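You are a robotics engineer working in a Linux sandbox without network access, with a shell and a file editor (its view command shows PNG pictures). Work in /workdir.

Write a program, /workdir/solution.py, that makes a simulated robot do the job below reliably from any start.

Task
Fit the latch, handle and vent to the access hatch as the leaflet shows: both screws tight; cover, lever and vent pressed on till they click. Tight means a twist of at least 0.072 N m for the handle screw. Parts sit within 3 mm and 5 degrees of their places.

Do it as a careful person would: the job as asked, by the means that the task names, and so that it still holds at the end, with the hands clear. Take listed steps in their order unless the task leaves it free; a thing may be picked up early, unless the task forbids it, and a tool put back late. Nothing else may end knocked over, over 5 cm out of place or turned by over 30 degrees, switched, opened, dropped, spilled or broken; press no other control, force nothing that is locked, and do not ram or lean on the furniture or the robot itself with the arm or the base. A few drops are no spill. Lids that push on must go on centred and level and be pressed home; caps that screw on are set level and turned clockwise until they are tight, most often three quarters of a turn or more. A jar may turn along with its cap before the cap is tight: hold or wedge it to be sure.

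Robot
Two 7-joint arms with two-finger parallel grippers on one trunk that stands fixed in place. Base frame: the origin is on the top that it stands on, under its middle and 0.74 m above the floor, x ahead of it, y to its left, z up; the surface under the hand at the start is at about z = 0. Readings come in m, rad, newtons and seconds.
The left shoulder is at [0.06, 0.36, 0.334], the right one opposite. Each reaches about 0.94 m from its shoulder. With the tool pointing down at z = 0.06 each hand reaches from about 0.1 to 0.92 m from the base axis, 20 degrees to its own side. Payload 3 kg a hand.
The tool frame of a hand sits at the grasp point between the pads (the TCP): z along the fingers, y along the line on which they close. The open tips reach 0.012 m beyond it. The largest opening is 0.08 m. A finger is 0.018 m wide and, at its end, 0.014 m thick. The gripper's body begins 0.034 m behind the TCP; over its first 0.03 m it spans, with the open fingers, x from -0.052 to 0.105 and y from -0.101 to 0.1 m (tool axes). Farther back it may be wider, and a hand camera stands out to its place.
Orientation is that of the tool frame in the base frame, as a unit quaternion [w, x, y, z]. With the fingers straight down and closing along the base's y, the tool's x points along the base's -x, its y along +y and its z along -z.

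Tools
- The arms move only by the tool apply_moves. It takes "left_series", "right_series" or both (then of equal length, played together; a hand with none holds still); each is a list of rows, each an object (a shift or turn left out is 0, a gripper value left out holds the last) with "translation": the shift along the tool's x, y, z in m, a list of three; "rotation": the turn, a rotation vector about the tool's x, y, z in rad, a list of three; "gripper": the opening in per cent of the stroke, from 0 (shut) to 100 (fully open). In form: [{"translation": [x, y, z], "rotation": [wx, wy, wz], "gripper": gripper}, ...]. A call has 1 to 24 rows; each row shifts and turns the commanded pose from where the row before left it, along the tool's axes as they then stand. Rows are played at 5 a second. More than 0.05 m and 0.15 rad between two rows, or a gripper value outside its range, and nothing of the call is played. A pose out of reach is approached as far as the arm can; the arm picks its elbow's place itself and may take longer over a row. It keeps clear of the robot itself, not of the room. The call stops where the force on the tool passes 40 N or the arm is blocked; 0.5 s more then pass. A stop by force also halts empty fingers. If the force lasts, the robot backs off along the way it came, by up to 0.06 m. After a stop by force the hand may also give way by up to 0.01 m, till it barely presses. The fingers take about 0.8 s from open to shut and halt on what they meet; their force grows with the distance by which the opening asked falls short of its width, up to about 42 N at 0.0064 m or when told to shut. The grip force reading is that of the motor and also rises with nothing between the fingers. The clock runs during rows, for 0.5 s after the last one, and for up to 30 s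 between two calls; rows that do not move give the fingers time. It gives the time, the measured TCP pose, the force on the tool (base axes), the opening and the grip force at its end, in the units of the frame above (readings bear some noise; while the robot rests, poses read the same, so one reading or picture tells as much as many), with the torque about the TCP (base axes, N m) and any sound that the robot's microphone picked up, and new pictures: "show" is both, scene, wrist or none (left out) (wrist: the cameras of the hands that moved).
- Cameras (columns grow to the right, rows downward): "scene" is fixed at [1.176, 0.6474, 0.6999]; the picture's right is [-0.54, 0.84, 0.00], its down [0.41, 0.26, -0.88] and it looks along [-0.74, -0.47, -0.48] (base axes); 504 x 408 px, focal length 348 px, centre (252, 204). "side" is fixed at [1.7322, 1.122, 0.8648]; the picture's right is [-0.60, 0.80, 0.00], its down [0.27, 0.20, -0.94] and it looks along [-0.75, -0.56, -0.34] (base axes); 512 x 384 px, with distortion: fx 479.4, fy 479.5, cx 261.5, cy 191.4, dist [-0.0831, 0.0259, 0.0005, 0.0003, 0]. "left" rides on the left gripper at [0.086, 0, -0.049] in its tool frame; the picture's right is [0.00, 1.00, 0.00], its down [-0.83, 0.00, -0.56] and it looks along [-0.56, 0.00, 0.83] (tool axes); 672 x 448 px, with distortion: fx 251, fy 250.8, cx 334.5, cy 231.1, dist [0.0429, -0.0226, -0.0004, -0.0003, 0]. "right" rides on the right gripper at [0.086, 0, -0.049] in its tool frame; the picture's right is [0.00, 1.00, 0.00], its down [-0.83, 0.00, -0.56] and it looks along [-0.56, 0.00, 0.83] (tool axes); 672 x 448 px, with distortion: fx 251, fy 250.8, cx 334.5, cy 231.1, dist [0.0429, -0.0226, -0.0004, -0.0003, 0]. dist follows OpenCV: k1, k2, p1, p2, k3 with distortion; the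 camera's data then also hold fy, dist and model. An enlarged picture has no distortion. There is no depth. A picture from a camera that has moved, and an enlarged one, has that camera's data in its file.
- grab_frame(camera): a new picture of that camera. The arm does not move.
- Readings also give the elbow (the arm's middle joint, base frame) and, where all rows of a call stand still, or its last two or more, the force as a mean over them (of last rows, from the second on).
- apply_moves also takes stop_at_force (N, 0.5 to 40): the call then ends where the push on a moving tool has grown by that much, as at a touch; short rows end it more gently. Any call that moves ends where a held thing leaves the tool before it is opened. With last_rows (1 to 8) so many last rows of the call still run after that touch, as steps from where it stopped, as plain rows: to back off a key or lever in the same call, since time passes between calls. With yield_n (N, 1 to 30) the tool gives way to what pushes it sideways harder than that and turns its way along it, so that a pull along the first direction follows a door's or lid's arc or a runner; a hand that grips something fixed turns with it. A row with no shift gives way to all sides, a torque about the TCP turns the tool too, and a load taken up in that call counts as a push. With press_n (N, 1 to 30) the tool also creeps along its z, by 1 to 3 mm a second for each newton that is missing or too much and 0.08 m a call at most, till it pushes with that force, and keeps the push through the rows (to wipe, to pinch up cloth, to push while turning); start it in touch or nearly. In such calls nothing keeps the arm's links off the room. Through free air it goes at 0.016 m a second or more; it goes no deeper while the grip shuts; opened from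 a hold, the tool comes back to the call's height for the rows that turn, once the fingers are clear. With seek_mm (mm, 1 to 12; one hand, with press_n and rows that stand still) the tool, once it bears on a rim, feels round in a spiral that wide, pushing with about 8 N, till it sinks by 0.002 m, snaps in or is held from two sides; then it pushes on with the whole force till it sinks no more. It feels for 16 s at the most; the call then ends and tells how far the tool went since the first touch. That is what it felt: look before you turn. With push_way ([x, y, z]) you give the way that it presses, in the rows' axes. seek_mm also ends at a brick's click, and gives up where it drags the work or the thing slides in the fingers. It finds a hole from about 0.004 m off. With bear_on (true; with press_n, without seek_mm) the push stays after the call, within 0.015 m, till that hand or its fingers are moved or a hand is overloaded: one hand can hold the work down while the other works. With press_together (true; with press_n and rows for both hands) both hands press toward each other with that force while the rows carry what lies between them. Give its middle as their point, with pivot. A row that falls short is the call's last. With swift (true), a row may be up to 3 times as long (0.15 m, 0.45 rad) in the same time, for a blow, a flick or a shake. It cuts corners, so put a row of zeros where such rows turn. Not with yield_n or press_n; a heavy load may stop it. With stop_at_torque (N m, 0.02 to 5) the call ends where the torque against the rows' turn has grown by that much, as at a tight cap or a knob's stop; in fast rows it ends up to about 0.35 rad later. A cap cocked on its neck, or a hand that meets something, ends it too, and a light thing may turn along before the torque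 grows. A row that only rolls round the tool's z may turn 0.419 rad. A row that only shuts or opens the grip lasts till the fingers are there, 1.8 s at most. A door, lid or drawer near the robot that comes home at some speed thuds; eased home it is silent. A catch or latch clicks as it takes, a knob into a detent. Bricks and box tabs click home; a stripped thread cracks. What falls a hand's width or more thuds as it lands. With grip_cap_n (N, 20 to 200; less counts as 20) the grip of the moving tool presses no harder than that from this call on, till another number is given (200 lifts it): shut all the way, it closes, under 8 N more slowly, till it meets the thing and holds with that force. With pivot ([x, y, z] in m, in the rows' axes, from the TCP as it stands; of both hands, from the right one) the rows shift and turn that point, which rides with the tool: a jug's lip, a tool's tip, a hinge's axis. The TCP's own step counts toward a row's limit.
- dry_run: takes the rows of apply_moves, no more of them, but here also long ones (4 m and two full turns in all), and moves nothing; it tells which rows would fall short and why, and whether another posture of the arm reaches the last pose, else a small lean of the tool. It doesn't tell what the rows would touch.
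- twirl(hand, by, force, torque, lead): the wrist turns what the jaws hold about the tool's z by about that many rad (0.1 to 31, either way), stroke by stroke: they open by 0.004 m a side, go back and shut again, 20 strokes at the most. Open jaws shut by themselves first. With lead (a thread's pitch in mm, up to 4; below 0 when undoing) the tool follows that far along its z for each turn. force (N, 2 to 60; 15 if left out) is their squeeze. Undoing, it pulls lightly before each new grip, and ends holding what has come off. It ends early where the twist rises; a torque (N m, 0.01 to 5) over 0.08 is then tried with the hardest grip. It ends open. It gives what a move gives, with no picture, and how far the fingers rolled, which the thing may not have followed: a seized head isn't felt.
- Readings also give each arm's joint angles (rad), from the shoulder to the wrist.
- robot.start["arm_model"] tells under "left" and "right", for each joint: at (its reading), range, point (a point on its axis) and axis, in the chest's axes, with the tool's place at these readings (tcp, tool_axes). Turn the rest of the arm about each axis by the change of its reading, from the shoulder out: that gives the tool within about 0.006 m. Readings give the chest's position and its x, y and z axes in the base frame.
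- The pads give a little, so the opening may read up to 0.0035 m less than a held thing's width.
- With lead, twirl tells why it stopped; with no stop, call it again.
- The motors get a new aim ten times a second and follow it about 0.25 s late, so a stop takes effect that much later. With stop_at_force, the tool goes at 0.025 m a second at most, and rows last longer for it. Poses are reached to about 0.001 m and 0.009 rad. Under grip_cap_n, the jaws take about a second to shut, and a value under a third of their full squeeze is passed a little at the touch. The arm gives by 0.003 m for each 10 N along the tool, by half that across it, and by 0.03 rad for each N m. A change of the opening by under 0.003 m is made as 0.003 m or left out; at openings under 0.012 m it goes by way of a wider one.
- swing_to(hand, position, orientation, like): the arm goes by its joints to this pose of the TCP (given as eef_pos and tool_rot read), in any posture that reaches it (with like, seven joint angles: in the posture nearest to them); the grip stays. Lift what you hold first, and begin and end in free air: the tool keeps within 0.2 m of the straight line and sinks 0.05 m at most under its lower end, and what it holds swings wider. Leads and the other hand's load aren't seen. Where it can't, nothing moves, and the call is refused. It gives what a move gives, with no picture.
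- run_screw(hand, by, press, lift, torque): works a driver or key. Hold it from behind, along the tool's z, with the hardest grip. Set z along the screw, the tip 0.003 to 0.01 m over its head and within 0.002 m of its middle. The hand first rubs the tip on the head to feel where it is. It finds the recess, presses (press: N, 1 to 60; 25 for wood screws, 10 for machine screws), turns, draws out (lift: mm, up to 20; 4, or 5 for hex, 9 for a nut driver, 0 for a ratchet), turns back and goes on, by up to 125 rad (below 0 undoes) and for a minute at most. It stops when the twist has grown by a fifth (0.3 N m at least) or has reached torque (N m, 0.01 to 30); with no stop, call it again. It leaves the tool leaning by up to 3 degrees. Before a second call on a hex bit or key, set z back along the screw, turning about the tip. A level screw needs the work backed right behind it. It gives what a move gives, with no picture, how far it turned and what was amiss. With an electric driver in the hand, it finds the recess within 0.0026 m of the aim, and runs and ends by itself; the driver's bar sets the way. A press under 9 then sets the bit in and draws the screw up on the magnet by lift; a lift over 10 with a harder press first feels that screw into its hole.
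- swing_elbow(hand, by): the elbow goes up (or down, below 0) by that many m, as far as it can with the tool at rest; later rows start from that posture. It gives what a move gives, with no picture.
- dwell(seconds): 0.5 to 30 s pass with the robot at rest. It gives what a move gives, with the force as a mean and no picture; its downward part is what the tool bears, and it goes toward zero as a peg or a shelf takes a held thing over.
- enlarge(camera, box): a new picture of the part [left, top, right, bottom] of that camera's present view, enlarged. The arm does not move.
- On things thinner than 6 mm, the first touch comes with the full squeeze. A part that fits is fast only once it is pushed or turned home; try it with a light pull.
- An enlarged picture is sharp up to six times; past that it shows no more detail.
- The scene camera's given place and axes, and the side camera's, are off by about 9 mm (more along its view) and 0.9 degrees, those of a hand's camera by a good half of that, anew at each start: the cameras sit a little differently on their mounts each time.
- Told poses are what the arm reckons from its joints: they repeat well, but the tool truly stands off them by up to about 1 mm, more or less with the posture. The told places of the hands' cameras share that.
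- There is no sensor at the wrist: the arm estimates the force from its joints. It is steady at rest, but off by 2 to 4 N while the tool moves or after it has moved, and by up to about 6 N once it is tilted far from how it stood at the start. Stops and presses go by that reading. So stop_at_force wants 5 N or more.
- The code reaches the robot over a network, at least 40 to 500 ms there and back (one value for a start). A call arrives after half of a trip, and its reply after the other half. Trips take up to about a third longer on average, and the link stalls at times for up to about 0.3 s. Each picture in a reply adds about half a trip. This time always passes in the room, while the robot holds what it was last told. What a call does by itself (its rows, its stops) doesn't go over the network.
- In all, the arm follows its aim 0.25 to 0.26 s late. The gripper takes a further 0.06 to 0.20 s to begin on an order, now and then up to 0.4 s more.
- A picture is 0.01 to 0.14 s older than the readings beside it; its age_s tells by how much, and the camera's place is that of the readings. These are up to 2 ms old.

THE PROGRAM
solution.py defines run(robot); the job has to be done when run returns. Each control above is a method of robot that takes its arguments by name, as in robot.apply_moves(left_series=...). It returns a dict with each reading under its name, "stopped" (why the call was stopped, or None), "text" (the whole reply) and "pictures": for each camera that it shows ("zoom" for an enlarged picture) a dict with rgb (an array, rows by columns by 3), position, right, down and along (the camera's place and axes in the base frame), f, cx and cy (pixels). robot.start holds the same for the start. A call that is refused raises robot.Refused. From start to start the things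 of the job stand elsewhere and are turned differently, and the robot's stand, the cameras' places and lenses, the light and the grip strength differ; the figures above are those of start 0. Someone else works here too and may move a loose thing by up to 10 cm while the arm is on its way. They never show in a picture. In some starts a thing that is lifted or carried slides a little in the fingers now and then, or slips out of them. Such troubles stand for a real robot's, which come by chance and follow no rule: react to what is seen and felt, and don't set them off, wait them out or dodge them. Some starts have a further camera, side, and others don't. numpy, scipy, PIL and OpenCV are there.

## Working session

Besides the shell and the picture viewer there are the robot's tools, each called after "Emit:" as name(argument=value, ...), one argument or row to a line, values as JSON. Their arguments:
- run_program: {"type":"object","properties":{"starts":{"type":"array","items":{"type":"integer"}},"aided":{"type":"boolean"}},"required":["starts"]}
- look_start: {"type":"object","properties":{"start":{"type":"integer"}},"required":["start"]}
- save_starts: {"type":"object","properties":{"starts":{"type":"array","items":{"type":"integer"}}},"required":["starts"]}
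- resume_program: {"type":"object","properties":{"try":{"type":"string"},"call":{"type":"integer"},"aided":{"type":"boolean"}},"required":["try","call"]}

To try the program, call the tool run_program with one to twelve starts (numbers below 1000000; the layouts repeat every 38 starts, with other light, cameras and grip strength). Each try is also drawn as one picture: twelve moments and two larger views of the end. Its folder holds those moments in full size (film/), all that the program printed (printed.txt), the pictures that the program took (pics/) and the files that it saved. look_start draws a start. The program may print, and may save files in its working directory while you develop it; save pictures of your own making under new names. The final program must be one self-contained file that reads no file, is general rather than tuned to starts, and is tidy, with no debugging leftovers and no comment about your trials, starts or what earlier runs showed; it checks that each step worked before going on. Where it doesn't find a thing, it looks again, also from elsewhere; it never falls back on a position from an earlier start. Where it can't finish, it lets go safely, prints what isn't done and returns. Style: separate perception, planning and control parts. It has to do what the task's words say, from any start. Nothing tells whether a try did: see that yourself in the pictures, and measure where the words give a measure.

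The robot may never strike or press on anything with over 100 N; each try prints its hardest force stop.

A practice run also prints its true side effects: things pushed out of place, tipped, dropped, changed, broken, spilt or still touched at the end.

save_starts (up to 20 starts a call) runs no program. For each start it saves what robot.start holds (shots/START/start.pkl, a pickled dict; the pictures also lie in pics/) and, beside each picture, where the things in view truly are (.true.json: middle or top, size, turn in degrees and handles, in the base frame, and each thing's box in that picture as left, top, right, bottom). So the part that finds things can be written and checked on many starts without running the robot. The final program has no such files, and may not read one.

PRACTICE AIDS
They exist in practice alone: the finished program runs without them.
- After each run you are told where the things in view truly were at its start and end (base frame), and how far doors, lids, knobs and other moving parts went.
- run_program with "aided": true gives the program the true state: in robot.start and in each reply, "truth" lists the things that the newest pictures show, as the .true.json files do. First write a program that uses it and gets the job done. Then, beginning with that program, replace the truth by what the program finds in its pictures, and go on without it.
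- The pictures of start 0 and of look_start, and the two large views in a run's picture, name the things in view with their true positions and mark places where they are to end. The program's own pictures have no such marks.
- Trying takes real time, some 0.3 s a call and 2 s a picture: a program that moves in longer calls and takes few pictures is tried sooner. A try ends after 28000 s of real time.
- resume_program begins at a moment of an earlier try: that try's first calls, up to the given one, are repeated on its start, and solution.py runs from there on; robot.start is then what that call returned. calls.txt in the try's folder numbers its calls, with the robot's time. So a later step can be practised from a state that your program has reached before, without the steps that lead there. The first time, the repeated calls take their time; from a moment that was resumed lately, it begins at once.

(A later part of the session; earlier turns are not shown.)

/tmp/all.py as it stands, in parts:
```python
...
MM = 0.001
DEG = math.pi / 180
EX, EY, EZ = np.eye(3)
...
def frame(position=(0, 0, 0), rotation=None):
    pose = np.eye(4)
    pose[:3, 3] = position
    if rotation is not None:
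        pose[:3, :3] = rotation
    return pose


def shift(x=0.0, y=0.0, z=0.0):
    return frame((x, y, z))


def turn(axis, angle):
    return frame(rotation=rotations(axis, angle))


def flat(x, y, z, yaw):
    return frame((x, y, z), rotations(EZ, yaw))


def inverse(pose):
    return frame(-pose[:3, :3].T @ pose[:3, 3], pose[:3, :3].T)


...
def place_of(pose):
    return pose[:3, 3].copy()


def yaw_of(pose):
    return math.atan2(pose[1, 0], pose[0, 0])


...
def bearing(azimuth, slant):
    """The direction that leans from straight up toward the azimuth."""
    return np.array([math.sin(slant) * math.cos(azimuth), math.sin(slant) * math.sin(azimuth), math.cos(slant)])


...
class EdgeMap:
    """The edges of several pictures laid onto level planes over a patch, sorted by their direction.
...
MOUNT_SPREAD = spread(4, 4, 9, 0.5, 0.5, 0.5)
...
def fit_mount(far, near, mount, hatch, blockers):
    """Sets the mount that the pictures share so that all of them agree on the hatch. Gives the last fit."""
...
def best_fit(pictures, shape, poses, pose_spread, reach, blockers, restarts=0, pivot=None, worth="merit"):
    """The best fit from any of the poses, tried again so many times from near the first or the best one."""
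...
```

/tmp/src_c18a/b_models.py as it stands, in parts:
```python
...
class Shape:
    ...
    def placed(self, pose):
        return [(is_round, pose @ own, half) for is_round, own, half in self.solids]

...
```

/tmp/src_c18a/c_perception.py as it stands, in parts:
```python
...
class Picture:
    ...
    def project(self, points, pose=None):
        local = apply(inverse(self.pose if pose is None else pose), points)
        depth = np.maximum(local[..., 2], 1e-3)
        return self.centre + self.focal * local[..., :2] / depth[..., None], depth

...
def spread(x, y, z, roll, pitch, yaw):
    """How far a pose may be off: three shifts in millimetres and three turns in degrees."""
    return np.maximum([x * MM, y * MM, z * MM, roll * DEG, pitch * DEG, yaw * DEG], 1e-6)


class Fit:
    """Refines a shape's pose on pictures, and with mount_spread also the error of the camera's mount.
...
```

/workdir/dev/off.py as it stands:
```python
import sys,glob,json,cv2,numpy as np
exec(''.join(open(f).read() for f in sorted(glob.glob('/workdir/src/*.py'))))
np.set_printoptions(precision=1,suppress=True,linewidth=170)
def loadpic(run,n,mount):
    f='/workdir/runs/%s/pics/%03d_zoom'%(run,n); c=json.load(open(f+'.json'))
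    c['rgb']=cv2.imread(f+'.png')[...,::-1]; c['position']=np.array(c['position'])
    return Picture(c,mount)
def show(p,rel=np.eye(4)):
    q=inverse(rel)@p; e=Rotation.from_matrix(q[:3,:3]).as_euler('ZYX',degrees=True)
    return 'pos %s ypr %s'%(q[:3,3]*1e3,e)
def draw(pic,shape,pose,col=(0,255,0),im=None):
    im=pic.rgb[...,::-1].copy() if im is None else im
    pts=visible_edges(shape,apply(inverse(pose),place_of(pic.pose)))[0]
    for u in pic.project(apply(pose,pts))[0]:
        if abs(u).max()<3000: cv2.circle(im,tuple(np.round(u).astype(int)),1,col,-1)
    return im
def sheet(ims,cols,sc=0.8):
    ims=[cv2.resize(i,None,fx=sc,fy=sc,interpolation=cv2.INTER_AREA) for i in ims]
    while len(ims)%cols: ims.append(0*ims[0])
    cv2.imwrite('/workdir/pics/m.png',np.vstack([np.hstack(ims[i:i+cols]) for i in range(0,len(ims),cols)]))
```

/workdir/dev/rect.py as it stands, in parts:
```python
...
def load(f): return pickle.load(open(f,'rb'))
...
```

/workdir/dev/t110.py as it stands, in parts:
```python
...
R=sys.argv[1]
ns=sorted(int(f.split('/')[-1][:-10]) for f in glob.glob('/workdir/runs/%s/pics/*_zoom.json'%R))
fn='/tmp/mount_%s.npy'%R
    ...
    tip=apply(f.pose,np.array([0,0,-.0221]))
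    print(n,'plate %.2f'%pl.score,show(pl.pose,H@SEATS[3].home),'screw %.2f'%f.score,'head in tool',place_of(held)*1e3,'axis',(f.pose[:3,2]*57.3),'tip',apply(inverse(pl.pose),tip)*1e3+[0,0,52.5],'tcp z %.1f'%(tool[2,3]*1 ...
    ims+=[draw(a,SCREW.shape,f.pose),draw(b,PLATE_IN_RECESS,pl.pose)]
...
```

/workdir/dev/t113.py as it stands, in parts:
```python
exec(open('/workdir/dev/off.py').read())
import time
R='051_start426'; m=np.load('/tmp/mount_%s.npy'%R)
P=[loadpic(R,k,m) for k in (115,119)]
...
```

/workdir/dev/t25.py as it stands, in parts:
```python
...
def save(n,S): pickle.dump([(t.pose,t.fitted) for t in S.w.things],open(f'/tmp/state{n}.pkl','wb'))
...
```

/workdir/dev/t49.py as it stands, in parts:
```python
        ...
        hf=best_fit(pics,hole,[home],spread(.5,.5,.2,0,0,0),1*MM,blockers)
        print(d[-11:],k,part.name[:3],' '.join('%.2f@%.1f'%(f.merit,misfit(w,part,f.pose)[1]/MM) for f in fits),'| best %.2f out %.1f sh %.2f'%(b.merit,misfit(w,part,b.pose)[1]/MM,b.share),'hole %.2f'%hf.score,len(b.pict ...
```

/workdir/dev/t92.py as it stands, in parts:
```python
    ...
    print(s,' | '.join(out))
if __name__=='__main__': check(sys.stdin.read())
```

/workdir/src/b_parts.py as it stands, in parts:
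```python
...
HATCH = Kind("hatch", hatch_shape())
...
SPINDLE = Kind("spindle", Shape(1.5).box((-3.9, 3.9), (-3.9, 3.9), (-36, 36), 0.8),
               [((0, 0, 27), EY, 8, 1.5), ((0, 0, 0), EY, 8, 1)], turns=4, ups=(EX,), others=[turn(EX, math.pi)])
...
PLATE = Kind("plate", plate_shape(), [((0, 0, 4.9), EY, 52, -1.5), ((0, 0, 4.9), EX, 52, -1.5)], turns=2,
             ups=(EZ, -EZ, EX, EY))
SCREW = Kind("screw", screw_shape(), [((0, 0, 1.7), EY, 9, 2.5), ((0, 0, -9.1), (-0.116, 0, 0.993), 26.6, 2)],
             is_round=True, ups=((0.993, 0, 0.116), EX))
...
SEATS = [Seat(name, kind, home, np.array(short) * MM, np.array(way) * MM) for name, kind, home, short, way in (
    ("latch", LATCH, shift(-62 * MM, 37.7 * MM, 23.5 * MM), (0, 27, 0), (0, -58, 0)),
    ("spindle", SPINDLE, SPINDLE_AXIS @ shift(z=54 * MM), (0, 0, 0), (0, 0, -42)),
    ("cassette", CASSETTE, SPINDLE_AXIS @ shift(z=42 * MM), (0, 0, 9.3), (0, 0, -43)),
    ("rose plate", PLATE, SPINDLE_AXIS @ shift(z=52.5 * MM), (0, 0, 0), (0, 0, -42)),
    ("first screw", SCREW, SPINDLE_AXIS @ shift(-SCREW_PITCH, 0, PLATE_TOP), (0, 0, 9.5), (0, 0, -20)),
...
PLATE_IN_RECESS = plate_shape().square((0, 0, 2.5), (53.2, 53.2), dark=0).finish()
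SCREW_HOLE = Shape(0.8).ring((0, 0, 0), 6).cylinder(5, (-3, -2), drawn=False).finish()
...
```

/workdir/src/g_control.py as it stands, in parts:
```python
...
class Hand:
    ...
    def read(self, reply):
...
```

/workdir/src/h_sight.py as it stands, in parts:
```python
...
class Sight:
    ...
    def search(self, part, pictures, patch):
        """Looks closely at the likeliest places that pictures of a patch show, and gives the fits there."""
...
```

```bash
cd /workdir && sed -n 1,135p src/f_moves.py; grep -n "def fits_at_seat" -A48 src/c_search.py
```

```text
# ======================================================================================
# Planning: getting a part from where it lies to its seat
# ======================================================================================

# How far above its place a part may be let go where the fingertips would touch first.
RAISES = (0, 1 * MM, 2.5 * MM)
# A screw is led as deep into its hole as the fingertips allow, since it may tip over as it drops.
SCREW_RAISES = (-3.5 * MM, -2 * MM, -1 * MM, *RAISES, 4.5 * MM)


def nudges(kind, is_last_resort):
    """The nudges that the part will follow, the smallest first."""
    most = {SCREW: 60 if is_last_resort else 45, LEVER: 15}.get(kind, 0 if kind.is_round else 30)
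    shifts = [0] if kind is SPINDLE else [0, -12 * MM, 12 * MM, -24 * MM, 24 * MM]
    pairs = itertools.product(np.arange(-most, most + 1, 15) * DEG, shifts)
    return sorted(pairs, key=lambda nudge: abs(nudge[0]) + 25 * abs(nudge[1]))


def sources(hand, part, without=()):
    """The accesses to a loose part that leave room for the hand, the plainest first."""
    for nudge in nudges(part.kind, hand.world.cramps > 3):
        for play in (8 * MM,) if any(nudge) else (8 * MM, 4 * MM):
            access = Access(hand, part.kind, part.pose, play, [part, *without], nudge=nudge)
            if access.usable.any():
                yield access


def holds_after_nudge(hand, unturned):
    """How a nudged part may sit in the fingers: more or less turned into line, and slid along them."""
    (kind, held), along = hand.load, unit(np.cross(hand.pose[2, :3], EY))
    holds = [moved(blend(held, unturned, share), along * slid * MM)
             for share in (0, 0.5, 1) for slid in (0, -6, 6, -12, 12)]
    pads = Solids(hand_shape(hand.opening + 3 * MM).solids[:4])
    return list(itertools.compress(holds, pads.gaps(Solids(kind.shape.solids), holds).min(1) > -1.5 * MM))


def release_pose(world, part):
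    return world.hatch.pose @ moved(part.seat.home, part.seat.short)


def seated_like(world, part, pose):
    """The pose of the part at its seat that is most like the given one."""
    return min((world.hatch.pose @ part.seat.home @ copy for copy in part.kind.symmetries),
               key=lambda home: difference(home, pose)[1])


def misfit(world, part, pose):
    """How far a part at that pose is beside its way into the seat, how far short of home, and by what angle.

    The plate is as far short as its highest corner, since it may be cocked on the rim of its recess.
    """
    home, way = seated_like(world, part, pose), world.hatch.pose[:3, :3] @ unit(part.seat.way)
    offset = apply(pose, part.kind.middle) - apply(home, part.kind.middle)
    angle = angle_between(pose[:3, 2], home[:3, 2]) if part.kind.is_round else difference(pose, home)[1]
    out = apply(pose, PLATE.corners)[:, 2].max() - PLATE_TOP if part.kind is PLATE else -offset @ way
    return np.linalg.norm(np.cross(offset, way)), out, angle


def may_be_at_seat(world, part):
    if part.pose is None:
        seat = place_of(world.hatch.pose @ part.seat.home)
        return part.last_place is None or np.linalg.norm((part.last_place - seat)[:2]) < 0.06
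    aside, out, angle = misfit(world, part, part.pose)
    return aside < 6 * MM and -6 * MM < out < 0.04 and angle < 20 * DEG


def is_on_spindle(world, pose):
    aside = (place_of(pose) - place_of(world.hatch.pose @ SPINDLE_AXIS))[:2]
    return np.linalg.norm(aside) < 8 * MM and pose[2, 2] > 0.9


def drooping_like(world, pose):
    """The pose near the given one in which the lever rests on the spindle before it is pressed on."""
    quarters = round(yaw_of(inverse(world.hatch.pose) @ pose) / (90 * DEG))
    return world.hatch.pose @ SPINDLE_AXIS @ flat(0, 0, 71 * MM, quarters * 90 * DEG) @ turn(EY, 6 * DEG)


def leaning_like(pose):
    """The poses in which a spindle that stood upright may lean in a wide hole."""
    foot = frame(place_of(pose) - 26 * MM * EZ)
    return [foot @ turn(bearing(around * DEG, 90 * DEG), 15 * DEG) @ turn(EZ, yaw * DEG) @ inverse(foot) @ pose
            for around in range(0, 360, 20) for yaw in (0, 30, 60)]


def has_room(world, part, pose):
    """Whether the part can be at that pose without being inside another thing."""
    return Solids(world.solids([part])).gaps(Solids(part.kind.shape.solids), [pose]).min() > -3 * MM


def has_shifted(kind, before, after, tolerance):
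    return np.linalg.norm(apply(before, kind.corners) - apply(after, kind.corners), axis=1).max() > tolerance


def anchor_of(world, part):
    """The thing that shows best where the part's seat is."""
    kind = {SCREW: PLATE, COVER: PLATE, LEVER: COVER}.get(part.kind)
    return world.all_of(kind)[0] if kind else world.hatch


def can_lead(hand, kind, grasps):
    """With which grasps a part can be led into its seat. For the camera, a screw must point past its own head."""
    if kind is not SCREW:
        return grasps.widths > 5 * MM
    cosines = unit(grasps.poses[:, :3] @ hand.TOLD_MOUNT[:, 3])[:, 2]
    return (cosines < math.cos(13 * DEG)) & (cosines > math.cos(65 * DEG)) & (grasps.widths < 15 * MM)


def holds_neck(poses):
    """Whether tools at these poses in the lever's frame hold it by the neck from above, and so can press it on."""
    return (np.hypot(poses[..., 0, 3], poses[..., 1, 3]) < 9 * MM) & (poses[..., 2, 2] < -math.cos(25 * DEG))


def seat_accesses(hand, part, without=(), grasps=None, raised=0.0):
    """The accesses to a part's seat, with their costs. The lever can also wait there for a better grip."""
    grasps, world = grasps or grasps_of(part.kind), hand.world
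    pose, way = moved(release_pose(world, part), EZ * raised), world.hatch.pose[:3, :3] @ part.seat.way
    options = [(0, 0, can_lead(hand, part.kind, grasps))]
    if part.kind is LEVER:
        waiting = [(4, 0, ~holds_neck(grasps.poses))] + [(7, yaw, True) for yaw in (90, 180, 270)]
        is_waiting = part.pose is not None and is_on_spindle(world, part.pose)
        options = [(0, 0, holds_neck(grasps.poses))] + [(cost + 10 * is_waiting, *rest) for cost, *rest in waiting]
    return [(cost, Access(hand, part.kind, pose @ turn(EZ, yaw * DEG), 5 * MM, [part, *without], way, grasps, wanted))
            for cost, yaw, wanted in options]


def plan_delivery(hand, part):
    """The reach by which the part that the hand holds gets to its seat."""
    for raised in SCREW_RAISES if part.kind is SCREW else RAISES:
        transfer = best_transfer(Choice(seat_accesses(hand, part, (), Grasps.in_use(hand), raised)))
        if transfer:
            return transfer[1]
    return None

274:def fits_at_seat(kind, pictures, home, guess, blockers):
275-    """The believable fits of a part that was left at its seat, where it should be at home."""
276-    least = 0.5
277-    if kind is SCREW:
278-        upright = [shift(z=out * MM) for out in range(0, 15, 2)]
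279-        tipped = [shift(z=-5 * MM) @ turn(bearing(around * DEG, 90 * DEG), 11 * DEG) @ shift(z=(5 + out) * MM)
280-                  for around in range(0, 360, 60) for out in (5, 8.5, 12)]
281-        fits = [best_fit(pictures, kind.shape, [home @ start for start in starts], spread(0.7, 0.7, 1, 4, 4, 0),
282-                         1.5 * MM, blockers, 0, frame(place_of(home))) for starts in (upright, tipped)]
283-        fits[1].merit -= 0.05
284-        # An empty hole looks much like a head, so the screw has to fit better than the hole does.
285-        hole = best_fit(pictures, SCREW_HOLE, [home], spread(0.5, 0.5, 0.2, 0, 0, 0), 1 * MM, blockers)
286-        least = max(0.55, hole.merit)
287-    else:
288-        fits = [best_fit(pictures, kind.shape, [home, guess], SEATED_SPREAD, 3 * MM, blockers, 2)]
289-    if max(fit.merit for fit in fits) < 0.7:
290-        turned = [home @ flat(0, 0, 2.5 * MM, yaw * DEG) for yaw in range(-90, 90, 10)] * (kind is PLATE)
291-        fits.append(best_fit(pictures, kind.shape, [guess, home, *turned], COCKED_SPREAD, 5 * MM, blockers, 8))
292-        fits[-1].merit -= 0.05
293-    return [fit for fit in fits if fit.merit > least]
294-
295-
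296-def attitudes(kind, thorough):
297-    """The ways a part may lie: its upward side, how high it is propped up, and whether it rests flat."""
298-    if kind is LEVER:
299-        pitches = (-24, 24, -35, 35) if thorough else (0, -13, 13)
300-        rolled = [rotations(EX, roll * DEG) @ rotations(EY, pitch * DEG) @ EZ
301-                  for pitch in pitches for roll in (0, 65, 90, 115, 180, -65, -90, -115)]
302-        return ([(up, 0, False) for up in rolled] + [(up, 12 * MM, False) for up in rolled[:8]]
303-                + [(up, sunk * MM, False) for up in rolled[::8] for sunk in (-14, -28)])
304-    if kind is SCREW:
305-        return ([(bearing(0, slant * DEG), 0, False) for slant in (45, 60, 75, 105, 120)]
306-                + [(kind.ups[0], 7.3 * MM, False)])
307-    found = [(up, 0, True) for up in kind.ups[:None if thorough else 1]]
308-    if thorough:
309-        arounds = [0] if kind.is_round else np.arange(0, 360 / kind.turns, 45) * DEG
310-        found += [(bearing(around, slant * DEG), 0, False)
311-                  for around in arounds for slant in (15, 30, 50, 75, 130, 155)]
312-        # With its faceplate over an edge, the latch can lie flat on its side.
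313-        found += [(side * EX, -18 * MM, False) for side in (1, -1) if kind is LATCH]
314-    return found
315-
316-
317-def search_part(kind, pictures, bench, patch, known, levels, thorough):
318-    """Fits of the part at the likeliest places in a patch of the bench, the best first.
319-
320-    Each level is a height, a test of the places at which a part can lie at that height, and whether
321-    the ground is even there. On even ground a screw shows better as a spot than by its edges.
322-    """
```

```bash
cd /workdir && cat dev/mm.py; cd runs/058_start444/pics && python3 /workdir/dev/mm.py 3 0.7 395_zoom.png 397_zoom.png 399_zoom.png 404_zoom.png 406_zoom.png 408_zoom.png 410_zoom.png 412_zoom.png 418_zoom.png; grep -c . ../calls.txt; awk '$4=="enlarge"{n++; if($1>=380 && $1<=424) printf "%s:%d ", $1, n}' ../calls.txt; ls *_zoom.png | sort -n | awk '{n++; if ($1+0>=375 && $1+0<=425) printf "%s:%d ", $1, n}'
```

```text
import sys,cv2,numpy as np
# usage: mm.py cols scale files... (keeps aspect; pads)
cols=int(sys.argv[1]); sc=float(sys.argv[2]); ims=[]
for f in sys.argv[3:]:
    i=cv2.imread(f)
    for k in range(0,i.shape[1],672) if i.shape[1]%672==0 else [None]:
        j=i if k is None else i[:,k:k+672]
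        j=cv2.resize(j,(int(672*sc),int(448*sc)),interpolation=cv2.INTER_AREA if sc<1 else cv2.INTER_CUBIC)
        cv2.putText(j,f.split('/')[-1][:-4],(4,14),0,0.5,(0,255,255),1); ims.append(j)
while len(ims)%cols: ims.append(np.zeros_like(ims[0]))
cv2.imwrite('/workdir/pics/m.png',np.vstack([np.hstack(ims[i:i+cols]) for i in range(0,len(ims),cols)]))
1127
380:126 385:127 387:128 388:129 390:130 397:131 399:132 401:133 403:134 405:135 408:136 410:137 413:138 415:139 417:140 419:141 421:142 424:143 375_zoom.png:106 376_zoom.png:107 378_zoom.png:108 379_zoom.png:109 383_zoom.png:110 390_zoom.png:111 392_zoom.png:112 395_zoom.png:113 397_zoom.png:114 399_zoom.png:115 404_zoom.png:116 406_zoom.png:117 408_zoom.png:118 410_zoom.png:119 412_zoom.png:120 418_zoom.png:121 421_zoom.png:122 423_zoom.png:123 425_zoom.png:124 
```

View /workdir/pics/m.png

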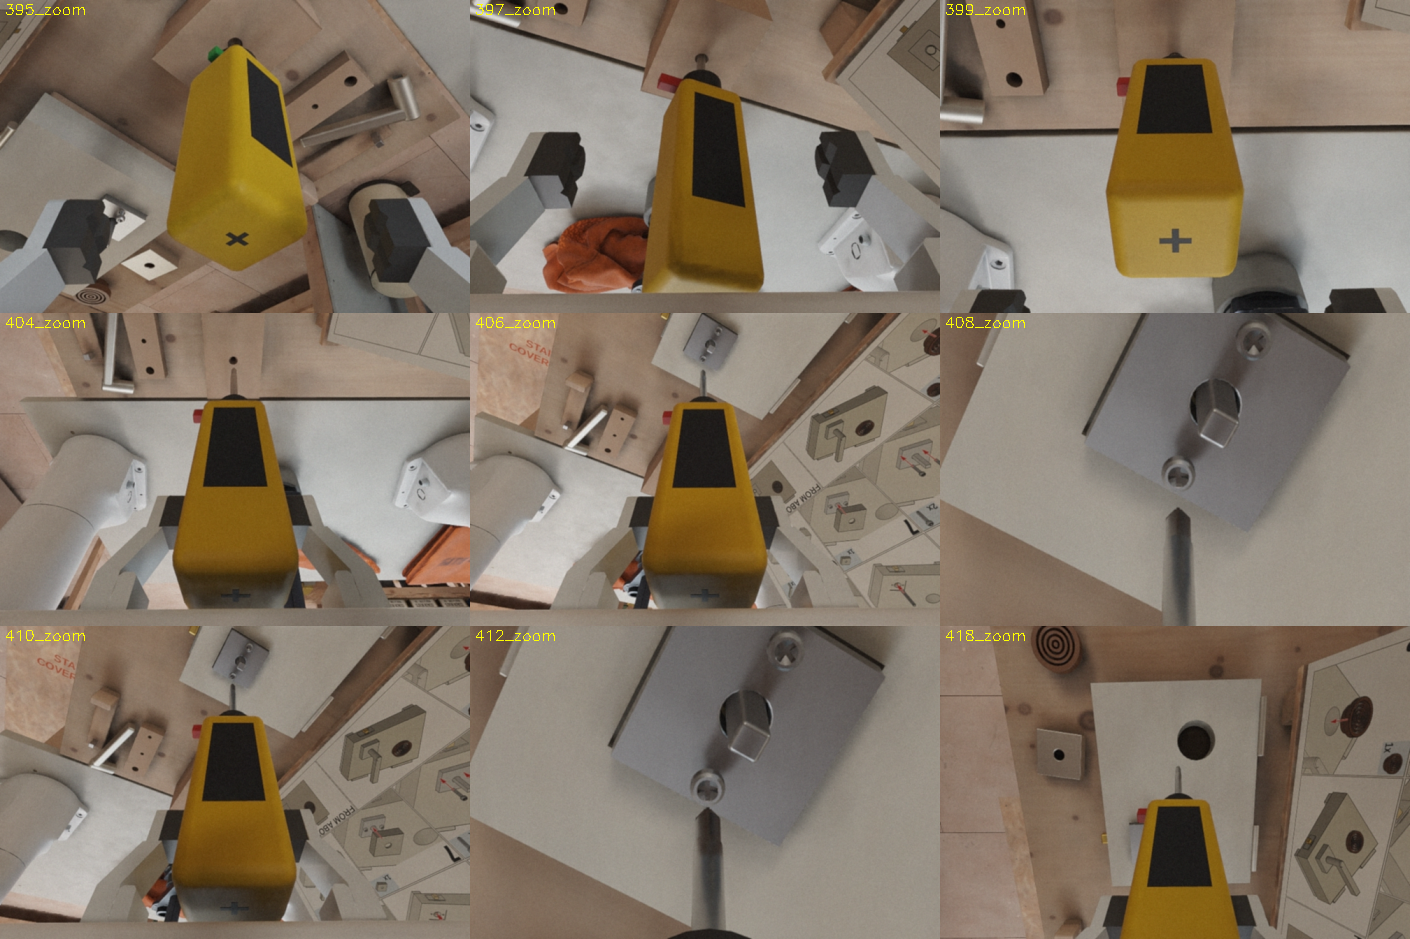

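```bash
cd /workdir/runs/058_start444/pics && L=$(ls *_zoom.png | sort -n | sed -n 131,142p | tr '\n' ' '); echo $L; python3 /workdir/dev/mm.py 4 0.55 $L
```

```text
446_zoom.png 448_zoom.png 450_zoom.png 452_zoom.png 455_zoom.png 458_zoom.png 460_zoom.png 463_zoom.png 465_zoom.png 467_zoom.png 469_zoom.png 471_zoom.png
```

View /workdir/pics/m.png

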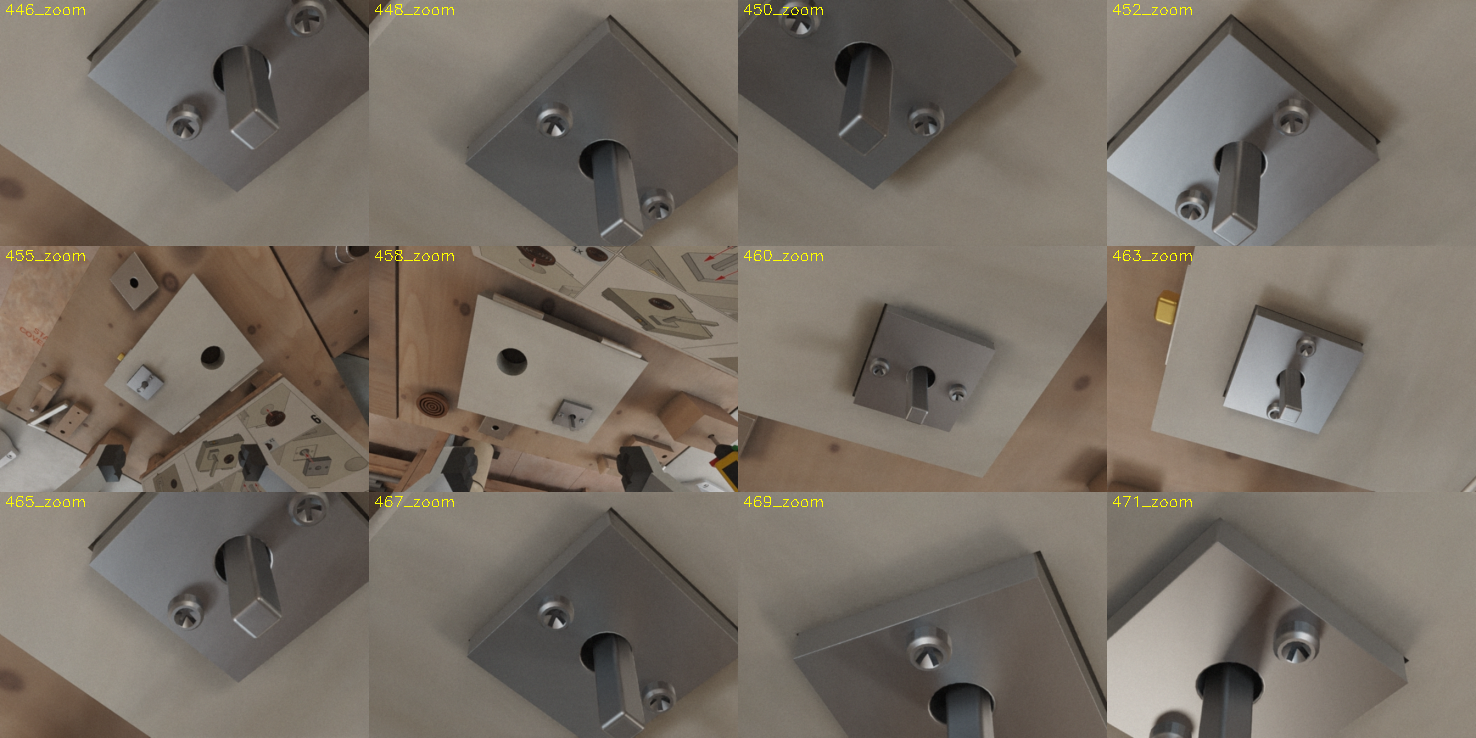

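```bash
cd /workdir && grep -n "SCREW" src/b_parts.py src/b_models.py | head -30; sed -n 95,246p src/c_perception.py
cat > dev/t120.py <<'EOF'
exec(open('/workdir/dev/off.py').read())
import os
def mount_of(R):
    ns=sorted(int(f.split('/')[-1][:-10]) for f in glob.glob('/workdir/runs/%s/pics/*_zoom.json'%R))
    fn='/tmp/mount_%s.npy'%R
    if os.path.exists(fn): return np.load(fn),ns
    m=np.eye(4); P=[loadpic(R,k,m) for k in ns[:15]]
    e=EdgeMap(P[:12],np.eye(4),np.array([[0.1,-0.6],[1.0,0.7]]),4*MM)
    _,pose=e.search(HATCH.shape,np.eye(4),np.arange(180)*2*DEG,True,most=120)[0]
    h=max((Fit(P[:12],HATCH.shape,pose@turn(EZ,half),spread(8,8,0,0,0,3),r,[],mount_spread=MOUNT_SPREAD) for half in (0,math.pi) for r in (16*MM,30*MM)),key=lambda f:f.score)
    fit=fit_mount(P[:12],P[12:],m,h.pose,[]); np.save(fn,m); return m,ns
if __name__=='__main__':
  R=sys.argv[1]; m,ns=mount_of(R)
  hx,hy,hyaw=map(float,sys.argv[2:5])
  H=flat(hx,hy,0,hyaw*DEG+np.pi)@shift(y=.0045)
  ims=[]
  for n in map(int,sys.argv[5:]):
    n2=ns[ns.index(n)+1]; P=[loadpic(R,n,m),loadpic(R,n2,m)]
    spi=SPINDLE.shape.placed(H@SEATS[1].home)
    pl=best_fit(P,PLATE_IN_RECESS,[H@SEATS[3].home],spread(1.5,1.5,0,0,0,0.3),3*MM,spi,6)
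    H2=pl.pose@inverse(SEATS[3].home)
    homes=[H2@s.home for s in SEATS if s.kind is SCREW]
    home=min(homes,key=lambda h:np.linalg.norm(P[0].project(place_of(h)[None])[0]-P[0].size/2))
    bl=SPINDLE.shape.placed(H2@SEATS[1].home)+PLATE.shape.placed(pl.pose)+HATCH.shape.placed(H2)
    upright=[shift(z=out*MM) for out in range(0,15,2)]
    tipped = [shift(z=-5 * MM) @ turn(bearing(around * DEG, 90 * DEG), 11 * DEG) @ shift(z=(5 + out) * MM) for around in range(0, 360, 60) for out in (5, 8.5, 12)]
    fits=[best_fit(P,SCREW.shape,[home@s for s in st],spread(0.7,0.7,1,4,4,0),1.5*MM,bl,0,frame(place_of(home))) for st in (upright,tipped)]
    hole=best_fit(P,SCREW_HOLE,[home],spread(0.5,0.5,0.2,0,0,0),1*MM,bl)
    print(n,'plate %.2f'%pl.score,show(pl.pose,H@SEATS[3].home),'hole %.2f'%hole.merit)
    for f in fits: print('    merit %.2f score %.2f'%(f.merit,f.score),show(f.pose,home))
    ims+=[draw(p,SCREW_HOLE,hole.pose,(0,0,255),draw(p,SCREW.shape,fits[0].pose,im=draw(p,PLATE_IN_RECESS,pl.pose,(255,0,0)))) for p in P]
  sheet(ims,4,0.55)
EOF
python3 dev/t120.py 058_start444 0.614 0.102 180 446 450 465
```

```text
src/b_parts.py:33:SCREW_PITCH = 19.5 * MM
src/b_parts.py:34:SCREW_TOP = 4 * MM * EZ
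src/b_parts.py:112:SCREW = Kind("screw", screw_shape(), [((0, 0, 1.7), EY, 9, 2.5), ((0, 0, -9.1), (-0.116, 0, 0.993), 26.6, 2)],
src/b_parts.py:131:    ("first screw", SCREW, SPINDLE_AXIS @ shift(-SCREW_PITCH, 0, PLATE_TOP), (0, 0, 9.5), (0, 0, -20)),
src/b_parts.py:132:    ("second screw", SCREW, SPINDLE_AXIS @ shift(SCREW_PITCH, 0, PLATE_TOP), (0, 0, 9.5), (0, 0, -20)),
src/b_parts.py:171:SCREW_HOLE = Shape(0.8).ring((0, 0, 0), 6).cylinder(5, (-3, -2), drawn=False).finish()
    points, tangents, first, second, darker, radius, weights = shape.columns()
    sight = unit(eye - points)
    facing_first, facing_second = np.sum(sight * first, 1), np.sum(sight * second, 1)
    outline = facing_first * facing_second < 0
    across = unit(np.cross(tangents, sight))
    across *= np.sign(np.sum(across * (first + second), 1))[:, None]
    points = points + radius[:, None] * np.where(outline[:, None], across, unit(first + second))
    crease = np.select([radius < 1.1 * MM, radius < 2.2 * MM], [1.0, 0.3], 0.0)
    weights = weights * np.where(outline, 1.0, crease * (np.maximum(facing_first, facing_second) > 0.12))
    weights = weights * np.linalg.norm(np.cross(tangents, sight), axis=1)
    keep = weights > 0.05
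    keep[keep] = ~hidden(points[keep], eye, shape.solids)
    return points[keep], tangents[keep], darker[keep], weights[keep]


class EdgeMatches:
    """For each edge point of a shape that a picture shows, the picture's edges near it."""

    FAINT = 0.022

    def __init__(self, picture, camera, shape, pose, reach, blockers):
        eye = camera[:3, 3]
        points, tangents, darker, weights = visible_edges(shape, apply(inverse(pose), eye))
        points, tangents, darker = apply(pose, points), tangents @ pose[:3, :3].T, darker @ pose[:3, :3].T
        pixels, depth = picture.project(points, camera)
        keep = picture.shows(pixels)
        keep[keep] = ~hidden(points[keep], eye, blockers, -0.5 * MM)
        keep[keep] = ~hidden(points[keep], eye, picture.in_the_way, 0.8 * MM)
        self.share = weights[keep].sum() / max(weights.sum(), 1e-9)
        self.points, self.weights, self.pixels = points[keep], weights[keep], pixels[keep]
        self.scale = picture.focal / (np.median(depth[keep]) if keep.any() else 1.0)
        along = unit(picture.project(self.points + tangents[keep] * 1e-4, camera)[0] - self.pixels)
        self.normals = along[:, ::-1] * (-1, 1)
        toward_dark = picture.project(self.points + darker[keep] * 1e-4, camera)[0] - self.pixels
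        polarity = np.sign(np.sum(toward_dark * self.normals, 1)) * np.any(darker[keep] != 0, 1)
        axial = -np.sum(self.normals * (self.pixels - picture.centre), 1) / picture.focal
        self.slopes = np.column_stack([self.normals, axial]) @ camera[:3, :3].T * (picture.focal / depth[keep])[:, None]
        self.find_edges(picture, along, polarity, max(reach * self.scale, 3.0),
                        np.clip(shape.spacing * self.scale / 4, 0.7, 3.0))

    def find_edges(self, picture, along, polarity, reach, width):
        steps = np.arange(-math.ceil(reach) - 2, math.ceil(reach) + 3, dtype=float)
        lines = self.pixels[:, None] + steps[:, None] * self.normals[:, None]
        profile = sum(sample(picture.tones, lines + side * width * along[:, None]) for side in (-1, 0, 1)) / 3
        slope = (profile[:, 2:] - profile[:, :-2]) / 2
        strength = np.linalg.norm(slope, axis=2)
        strength[slope[:, :, 0] * polarity[:, None] > 0] = 0
        before, peak, after = strength[:, :-2], strength[:, 1:-1], strength[:, 2:]
        is_peak = (peak > before) & (peak >= after) & picture.shows(lines[:, 2:-2], 1)
        self.offsets = steps[2:-2] + np.where(is_peak, (before - after) / np.minimum(
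            2 * (before + after - 2 * peak), -1e-9), 0)
        self.strength = np.where(is_peak, peak, 0)
        self.belief = self.strength ** 2 / (self.strength ** 2 + self.FAINT ** 2)

    def pull(self, expected, blur):
        """Where each point's edge most likely lies, and how sure that is."""
        near = self.belief * np.exp(-0.5 * ((self.offsets - expected[:, None]) / blur) ** 2)
        votes = near * np.sqrt(self.strength) + 1e-12
        best = near.max(1)
        return np.sum(votes * self.offsets, 1) / votes.sum(1), best / (best + 0.15)

    def support(self, blur):
        """The weighted count of the points that have an edge at their place, and of all points."""
        best = np.max(self.belief * np.exp(-0.5 * (self.offsets / blur) ** 2), 1)
        return float(best @ self.weights), float(self.weights.sum())


def twist_slopes(matches, pivot):
    """How the matches' pixels move with a shift and a turn about the pivot, in the pivot's axes."""
    axes = pivot[:3, :3]
    return np.hstack([matches.slopes @ axes, np.cross(matches.points - pivot[:3, 3], matches.slopes) @ axes])


def twisted(pivot, twist):
    """The motion that a twist about the pivot stands for."""
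    return pivot @ frame(twist[:3], rotation_of(twist[3:])) @ inverse(pivot)


def spread(x, y, z, roll, pitch, yaw):
    """How far a pose may be off: three shifts in millimetres and three turns in degrees."""
    return np.maximum([x * MM, y * MM, z * MM, roll * DEG, pitch * DEG, yaw * DEG], 1e-6)


class Fit:
    """Refines a shape's pose on pictures, and with mount_spread also the error of the camera's mount.

    The pose moves about the pivot, as far as its spread allows. Each place from which the
    pictures were taken may be off by what the arm's readings are.
    """

    ARM_ERROR = spread(0.4, 0.4, 0.4, 0.05, 0.05, 0.05)
    FINEST = 0.15 * MM
    # The edge points of one picture err together, so they count as no more than so many.
    INDEPENDENT = 16

    def __init__(self, pictures, shape, pose, pose_spread, reach, blockers=(), pivot=None, mount_spread=None, start=0):
        self.pictures, self.shape, self.blockers, self.first_pose = pictures, shape, blockers, pose
        self.pivot = frame(apply(pose, shape.corners().mean(0))) if pivot is None else pivot
        places = [tuple(np.round(p.told[:3, 3] / (3 * MM))) for p in pictures]
        self.stations = [sorted(set(places)).index(place) for place in places]
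        count = len(set(places))
        spreads = [pose_spread, np.full(6, 1e-6) if mount_spread is None else mount_spread]
        self.stiffness = np.concatenate(spreads + [self.ARM_ERROR if count > 1 else np.full(6, 1e-6)] * count) ** -2.0
        self.state = np.zeros(len(self.stiffness))
        self.state[:6] = start
        self.information = np.diag(self.stiffness)
        while reach > 0.5 * MM:
            self.improve(reach, reach / 2.5)
            reach /= 2.5
        self.improve(0.5 * MM, 0.4 * MM)
        final = self.matches(1 * MM)
        counts = np.array([m.support(max(1.0, 0.35 * MM * m.scale)) for m in final])
        found, self.count = counts.sum(0)
        self.score, self.evidence = found / max(self.count, 8), found - 0.5 * self.count
        self.share = max(m.share for m in final)
        self.merit = self.score * min(1.0, 0.4 + self.share)

    @property
    def pose(self):
        return rigid(twisted(self.pivot, self.state[:6]) @ self.first_pose)

    @property
    def mount_change(self):
        return twisted(np.eye(4), self.state[6:12])

    def camera(self, index):
        own = self.state[12 + 6 * self.stations[index]:][:6]
        return self.pictures[index].pose @ self.mount_change @ twisted(np.eye(4), own)

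    def matches(self, reach):
        return [EdgeMatches(p, self.camera(i), self.shape, self.pose, reach, self.blockers)
                for i, p in enumerate(self.pictures)]

    def improve(self, reach, next_reach):
        matches = self.matches(reach)
        slopes = []
        for i, m in enumerate(matches):
            rows = np.zeros((len(m.points), len(self.state)))
            rows[:, :6] = twist_slopes(m, moved(self.pivot, self.pivot[:3, :3] @ self.state[:3]))
            rows[:, 6:12] = rows[:, 12 + 6 * self.stations[i]:][:, :6] = -twist_slopes(m, self.camera(i))
            slopes.append(rows)
        step = np.zeros(len(self.state))
        for blur in np.geomspace(reach / 2, max(next_reach / 2.5, self.FINEST), 5):
            self.information, pull = np.diag(self.stiffness), -self.stiffness * self.state
            for m, rows in zip(matches, slopes):
                width = max(blur * m.scale, 1.0)
                target, sure = m.pull(rows @ step, width)
                weights = sure * m.weights * min(1.0, self.INDEPENDENT / max(m.weights.sum(), 1)) / (0.6 * width) ** 2
                self.information += rows.T @ (rows * weights[:, None])
                pull += rows.T @ (weights * target)
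            step = np.linalg.solve(self.information, pull)
        self.state += step
446 plate 0.15 pos [ 1.9 -1.  -0. ] ypr [-0. -0. -0.] hole 0.28
    merit 0.32 score 0.32 pos [ 0.4 -0.6  5.5] ypr [0.  0.2 0.2]
    merit 0.38 score 0.38 pos [ 2.7  1.5 11.7] ypr [-0.3 10.2 -4.9]
450 plate 0.14 pos [-1.9 -1.6 -0. ] ypr [ 0.1 -0.  -0. ] hole 0.32
    merit 0.28 score 0.28 pos [ 0.1 -0.3 -0.2] ypr [ 0.  -2.3 -1.9]
    merit 0.27 score 0.27 pos [-1.4 -1.2  4.1] ypr [-0.7 -8.3  7.2]
465 plate 0.15 pos [ 2.1 -1.1 -0. ] ypr [ 0.1 -0.  -0. ] hole 0.29
    merit 0.31 score 0.31 pos [ 0.4 -0.6  5.3] ypr [-0.  -1.1  0.3]
    merit 0.39 score 0.39 pos [ 2.7  1.4 11.6] ypr [-0.3  9.8 -4.8]
```

```bash
cd /workdir && cat > dev/t121.py <<'EOF'
exec(open('/workdir/dev/t120.py').read().split("if __name__")[0])
R=sys.argv[1]; m,ns=mount_of(R); P=[loadpic(R,int(n),m) for n in sys.argv[2:]]
e=EdgeMap(P,np.eye(4),np.array([[0.1,-0.6],[1.0,0.7]]),4*MM)
_,pose=e.search(HATCH.shape,np.eye(4),np.arange(180)*2*DEG,True,most=120)[0]
h=max((best_fit(P,HATCH.shape,[pose@turn(EZ,half)],spread(4,4,0,0,0,2),8*MM,[],6) for half in (0,math.pi)),key=lambda f:f.score)
q=h.pose@shift(y=-.0045); print('%.2f'%h.score,'%.4f %.4f %.2f'%(q[0,3],q[1,3],yaw_of(q)/DEG-180))
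EOF
A=$(python3 dev/t121.py 058_start444 455 458); echo $A; python3 dev/t120.py 058_start444 $(echo $A | cut -d' ' -f2-) 446 450 465
```

```text
0.76 0.6047 0.1100 -179.03
446 plate 0.73 pos [-0.6 -0.8 -0. ] ypr [0.2 0.  0. ] hole 0.44
    merit 0.72 score 0.72 pos [ 0.4  0.6 -0.2] ypr [0.1 1.5 4.6]
    merit 0.56 score 0.56 pos [-0.3  1.7  3.7] ypr [  0.    2.6 -10.1]
450 plate 0.82 pos [-0.5 -0.8 -0. ] ypr [0.2 0.  0. ] hole 0.47
    merit 0.75 score 0.75 pos [0.3 0.6 0.3] ypr [0.  0.1 0.2]
    merit 0.55 score 0.55 pos [1.9 1.3 4.3] ypr [ 0.7 10.7  1. ]
465 plate 0.73 pos [-0.5 -0.7 -0. ] ypr [ 0.2  0.  -0. ] hole 0.47
    merit 0.68 score 0.68 pos [ 0.2  0.6 -0.6] ypr [ 0.1  0.8 11. ]
    merit 0.52 score 0.52 pos [1.7 1.2 3.9] ypr [ 1.  10.1  3. ]
```

View /workdir/pics/m.png

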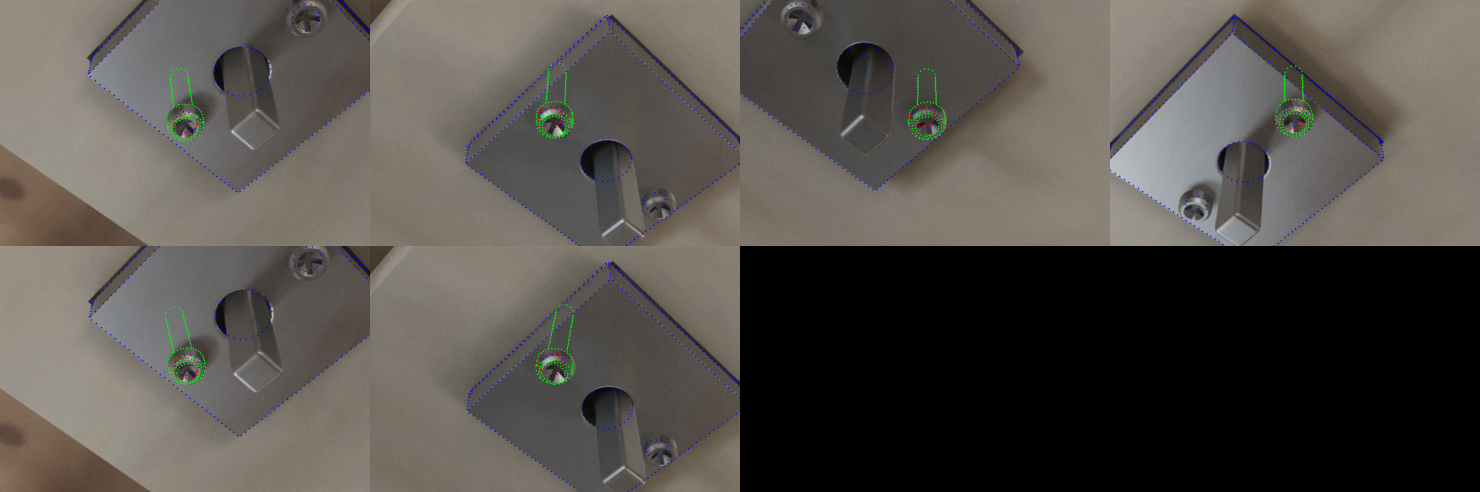

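```bash
cd /workdir/runs/058_start443/pics && L=$(ls *_zoom.png | sort -n | tail -24 | tr '\n' ' '); echo $L; python3 /workdir/dev/mm.py 6 0.38 $L; cd /workdir; grep -h "screw is .* askew" runs/*/printed.txt | sed 's/.*: the //' | awk '{print $4,$9,$15}' | sort -k2 -n | tr '\n' ';'; echo; grep -l "screw is .* askew" runs/*/printed.txt | tr '\n' ' '; grep -h "did not get tight\|is not tight" runs/*/printed.txt | sort | uniq -c; grep -l "did not get tight\|is not tight" runs/*/printed.txt | tr '\n' ' '
```

```text
1230_zoom.png 1233_zoom.png 1235_zoom.png 1237_zoom.png 1239_zoom.png 1241_zoom.png 1243_zoom.png 1245_zoom.png 1247_zoom.png 1249_zoom.png 1251_zoom.png 1253_zoom.png 1255_zoom.png 1257_zoom.png 1259_zoom.png 1261_zoom.png 1266_zoom.png 1268_zoom.png 1269_zoom.png 1271_zoom.png 1272_zoom.png 1276_zoom.png 1284_zoom.png 1286_zoom.png
1.4 4.7 8;1.8 4.7 11;0.6 4.8 9;2.4 4.8 4;1.2 4.9 8;0.3 5.1 9;
runs/058_start443/printed.txt       2 T tighten the screws: a screw is not tight.
      2 T tighten the screws: the second screw did not get tight.
      2 Trouble while trying to tighten the screws: a screw is not tight.
runs/031_start84/printed.txt runs/032_start83/printed.txt runs/037_start220/printed.txt runs/039_start268/printed.txt runs/058_start444/printed.txt 
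```

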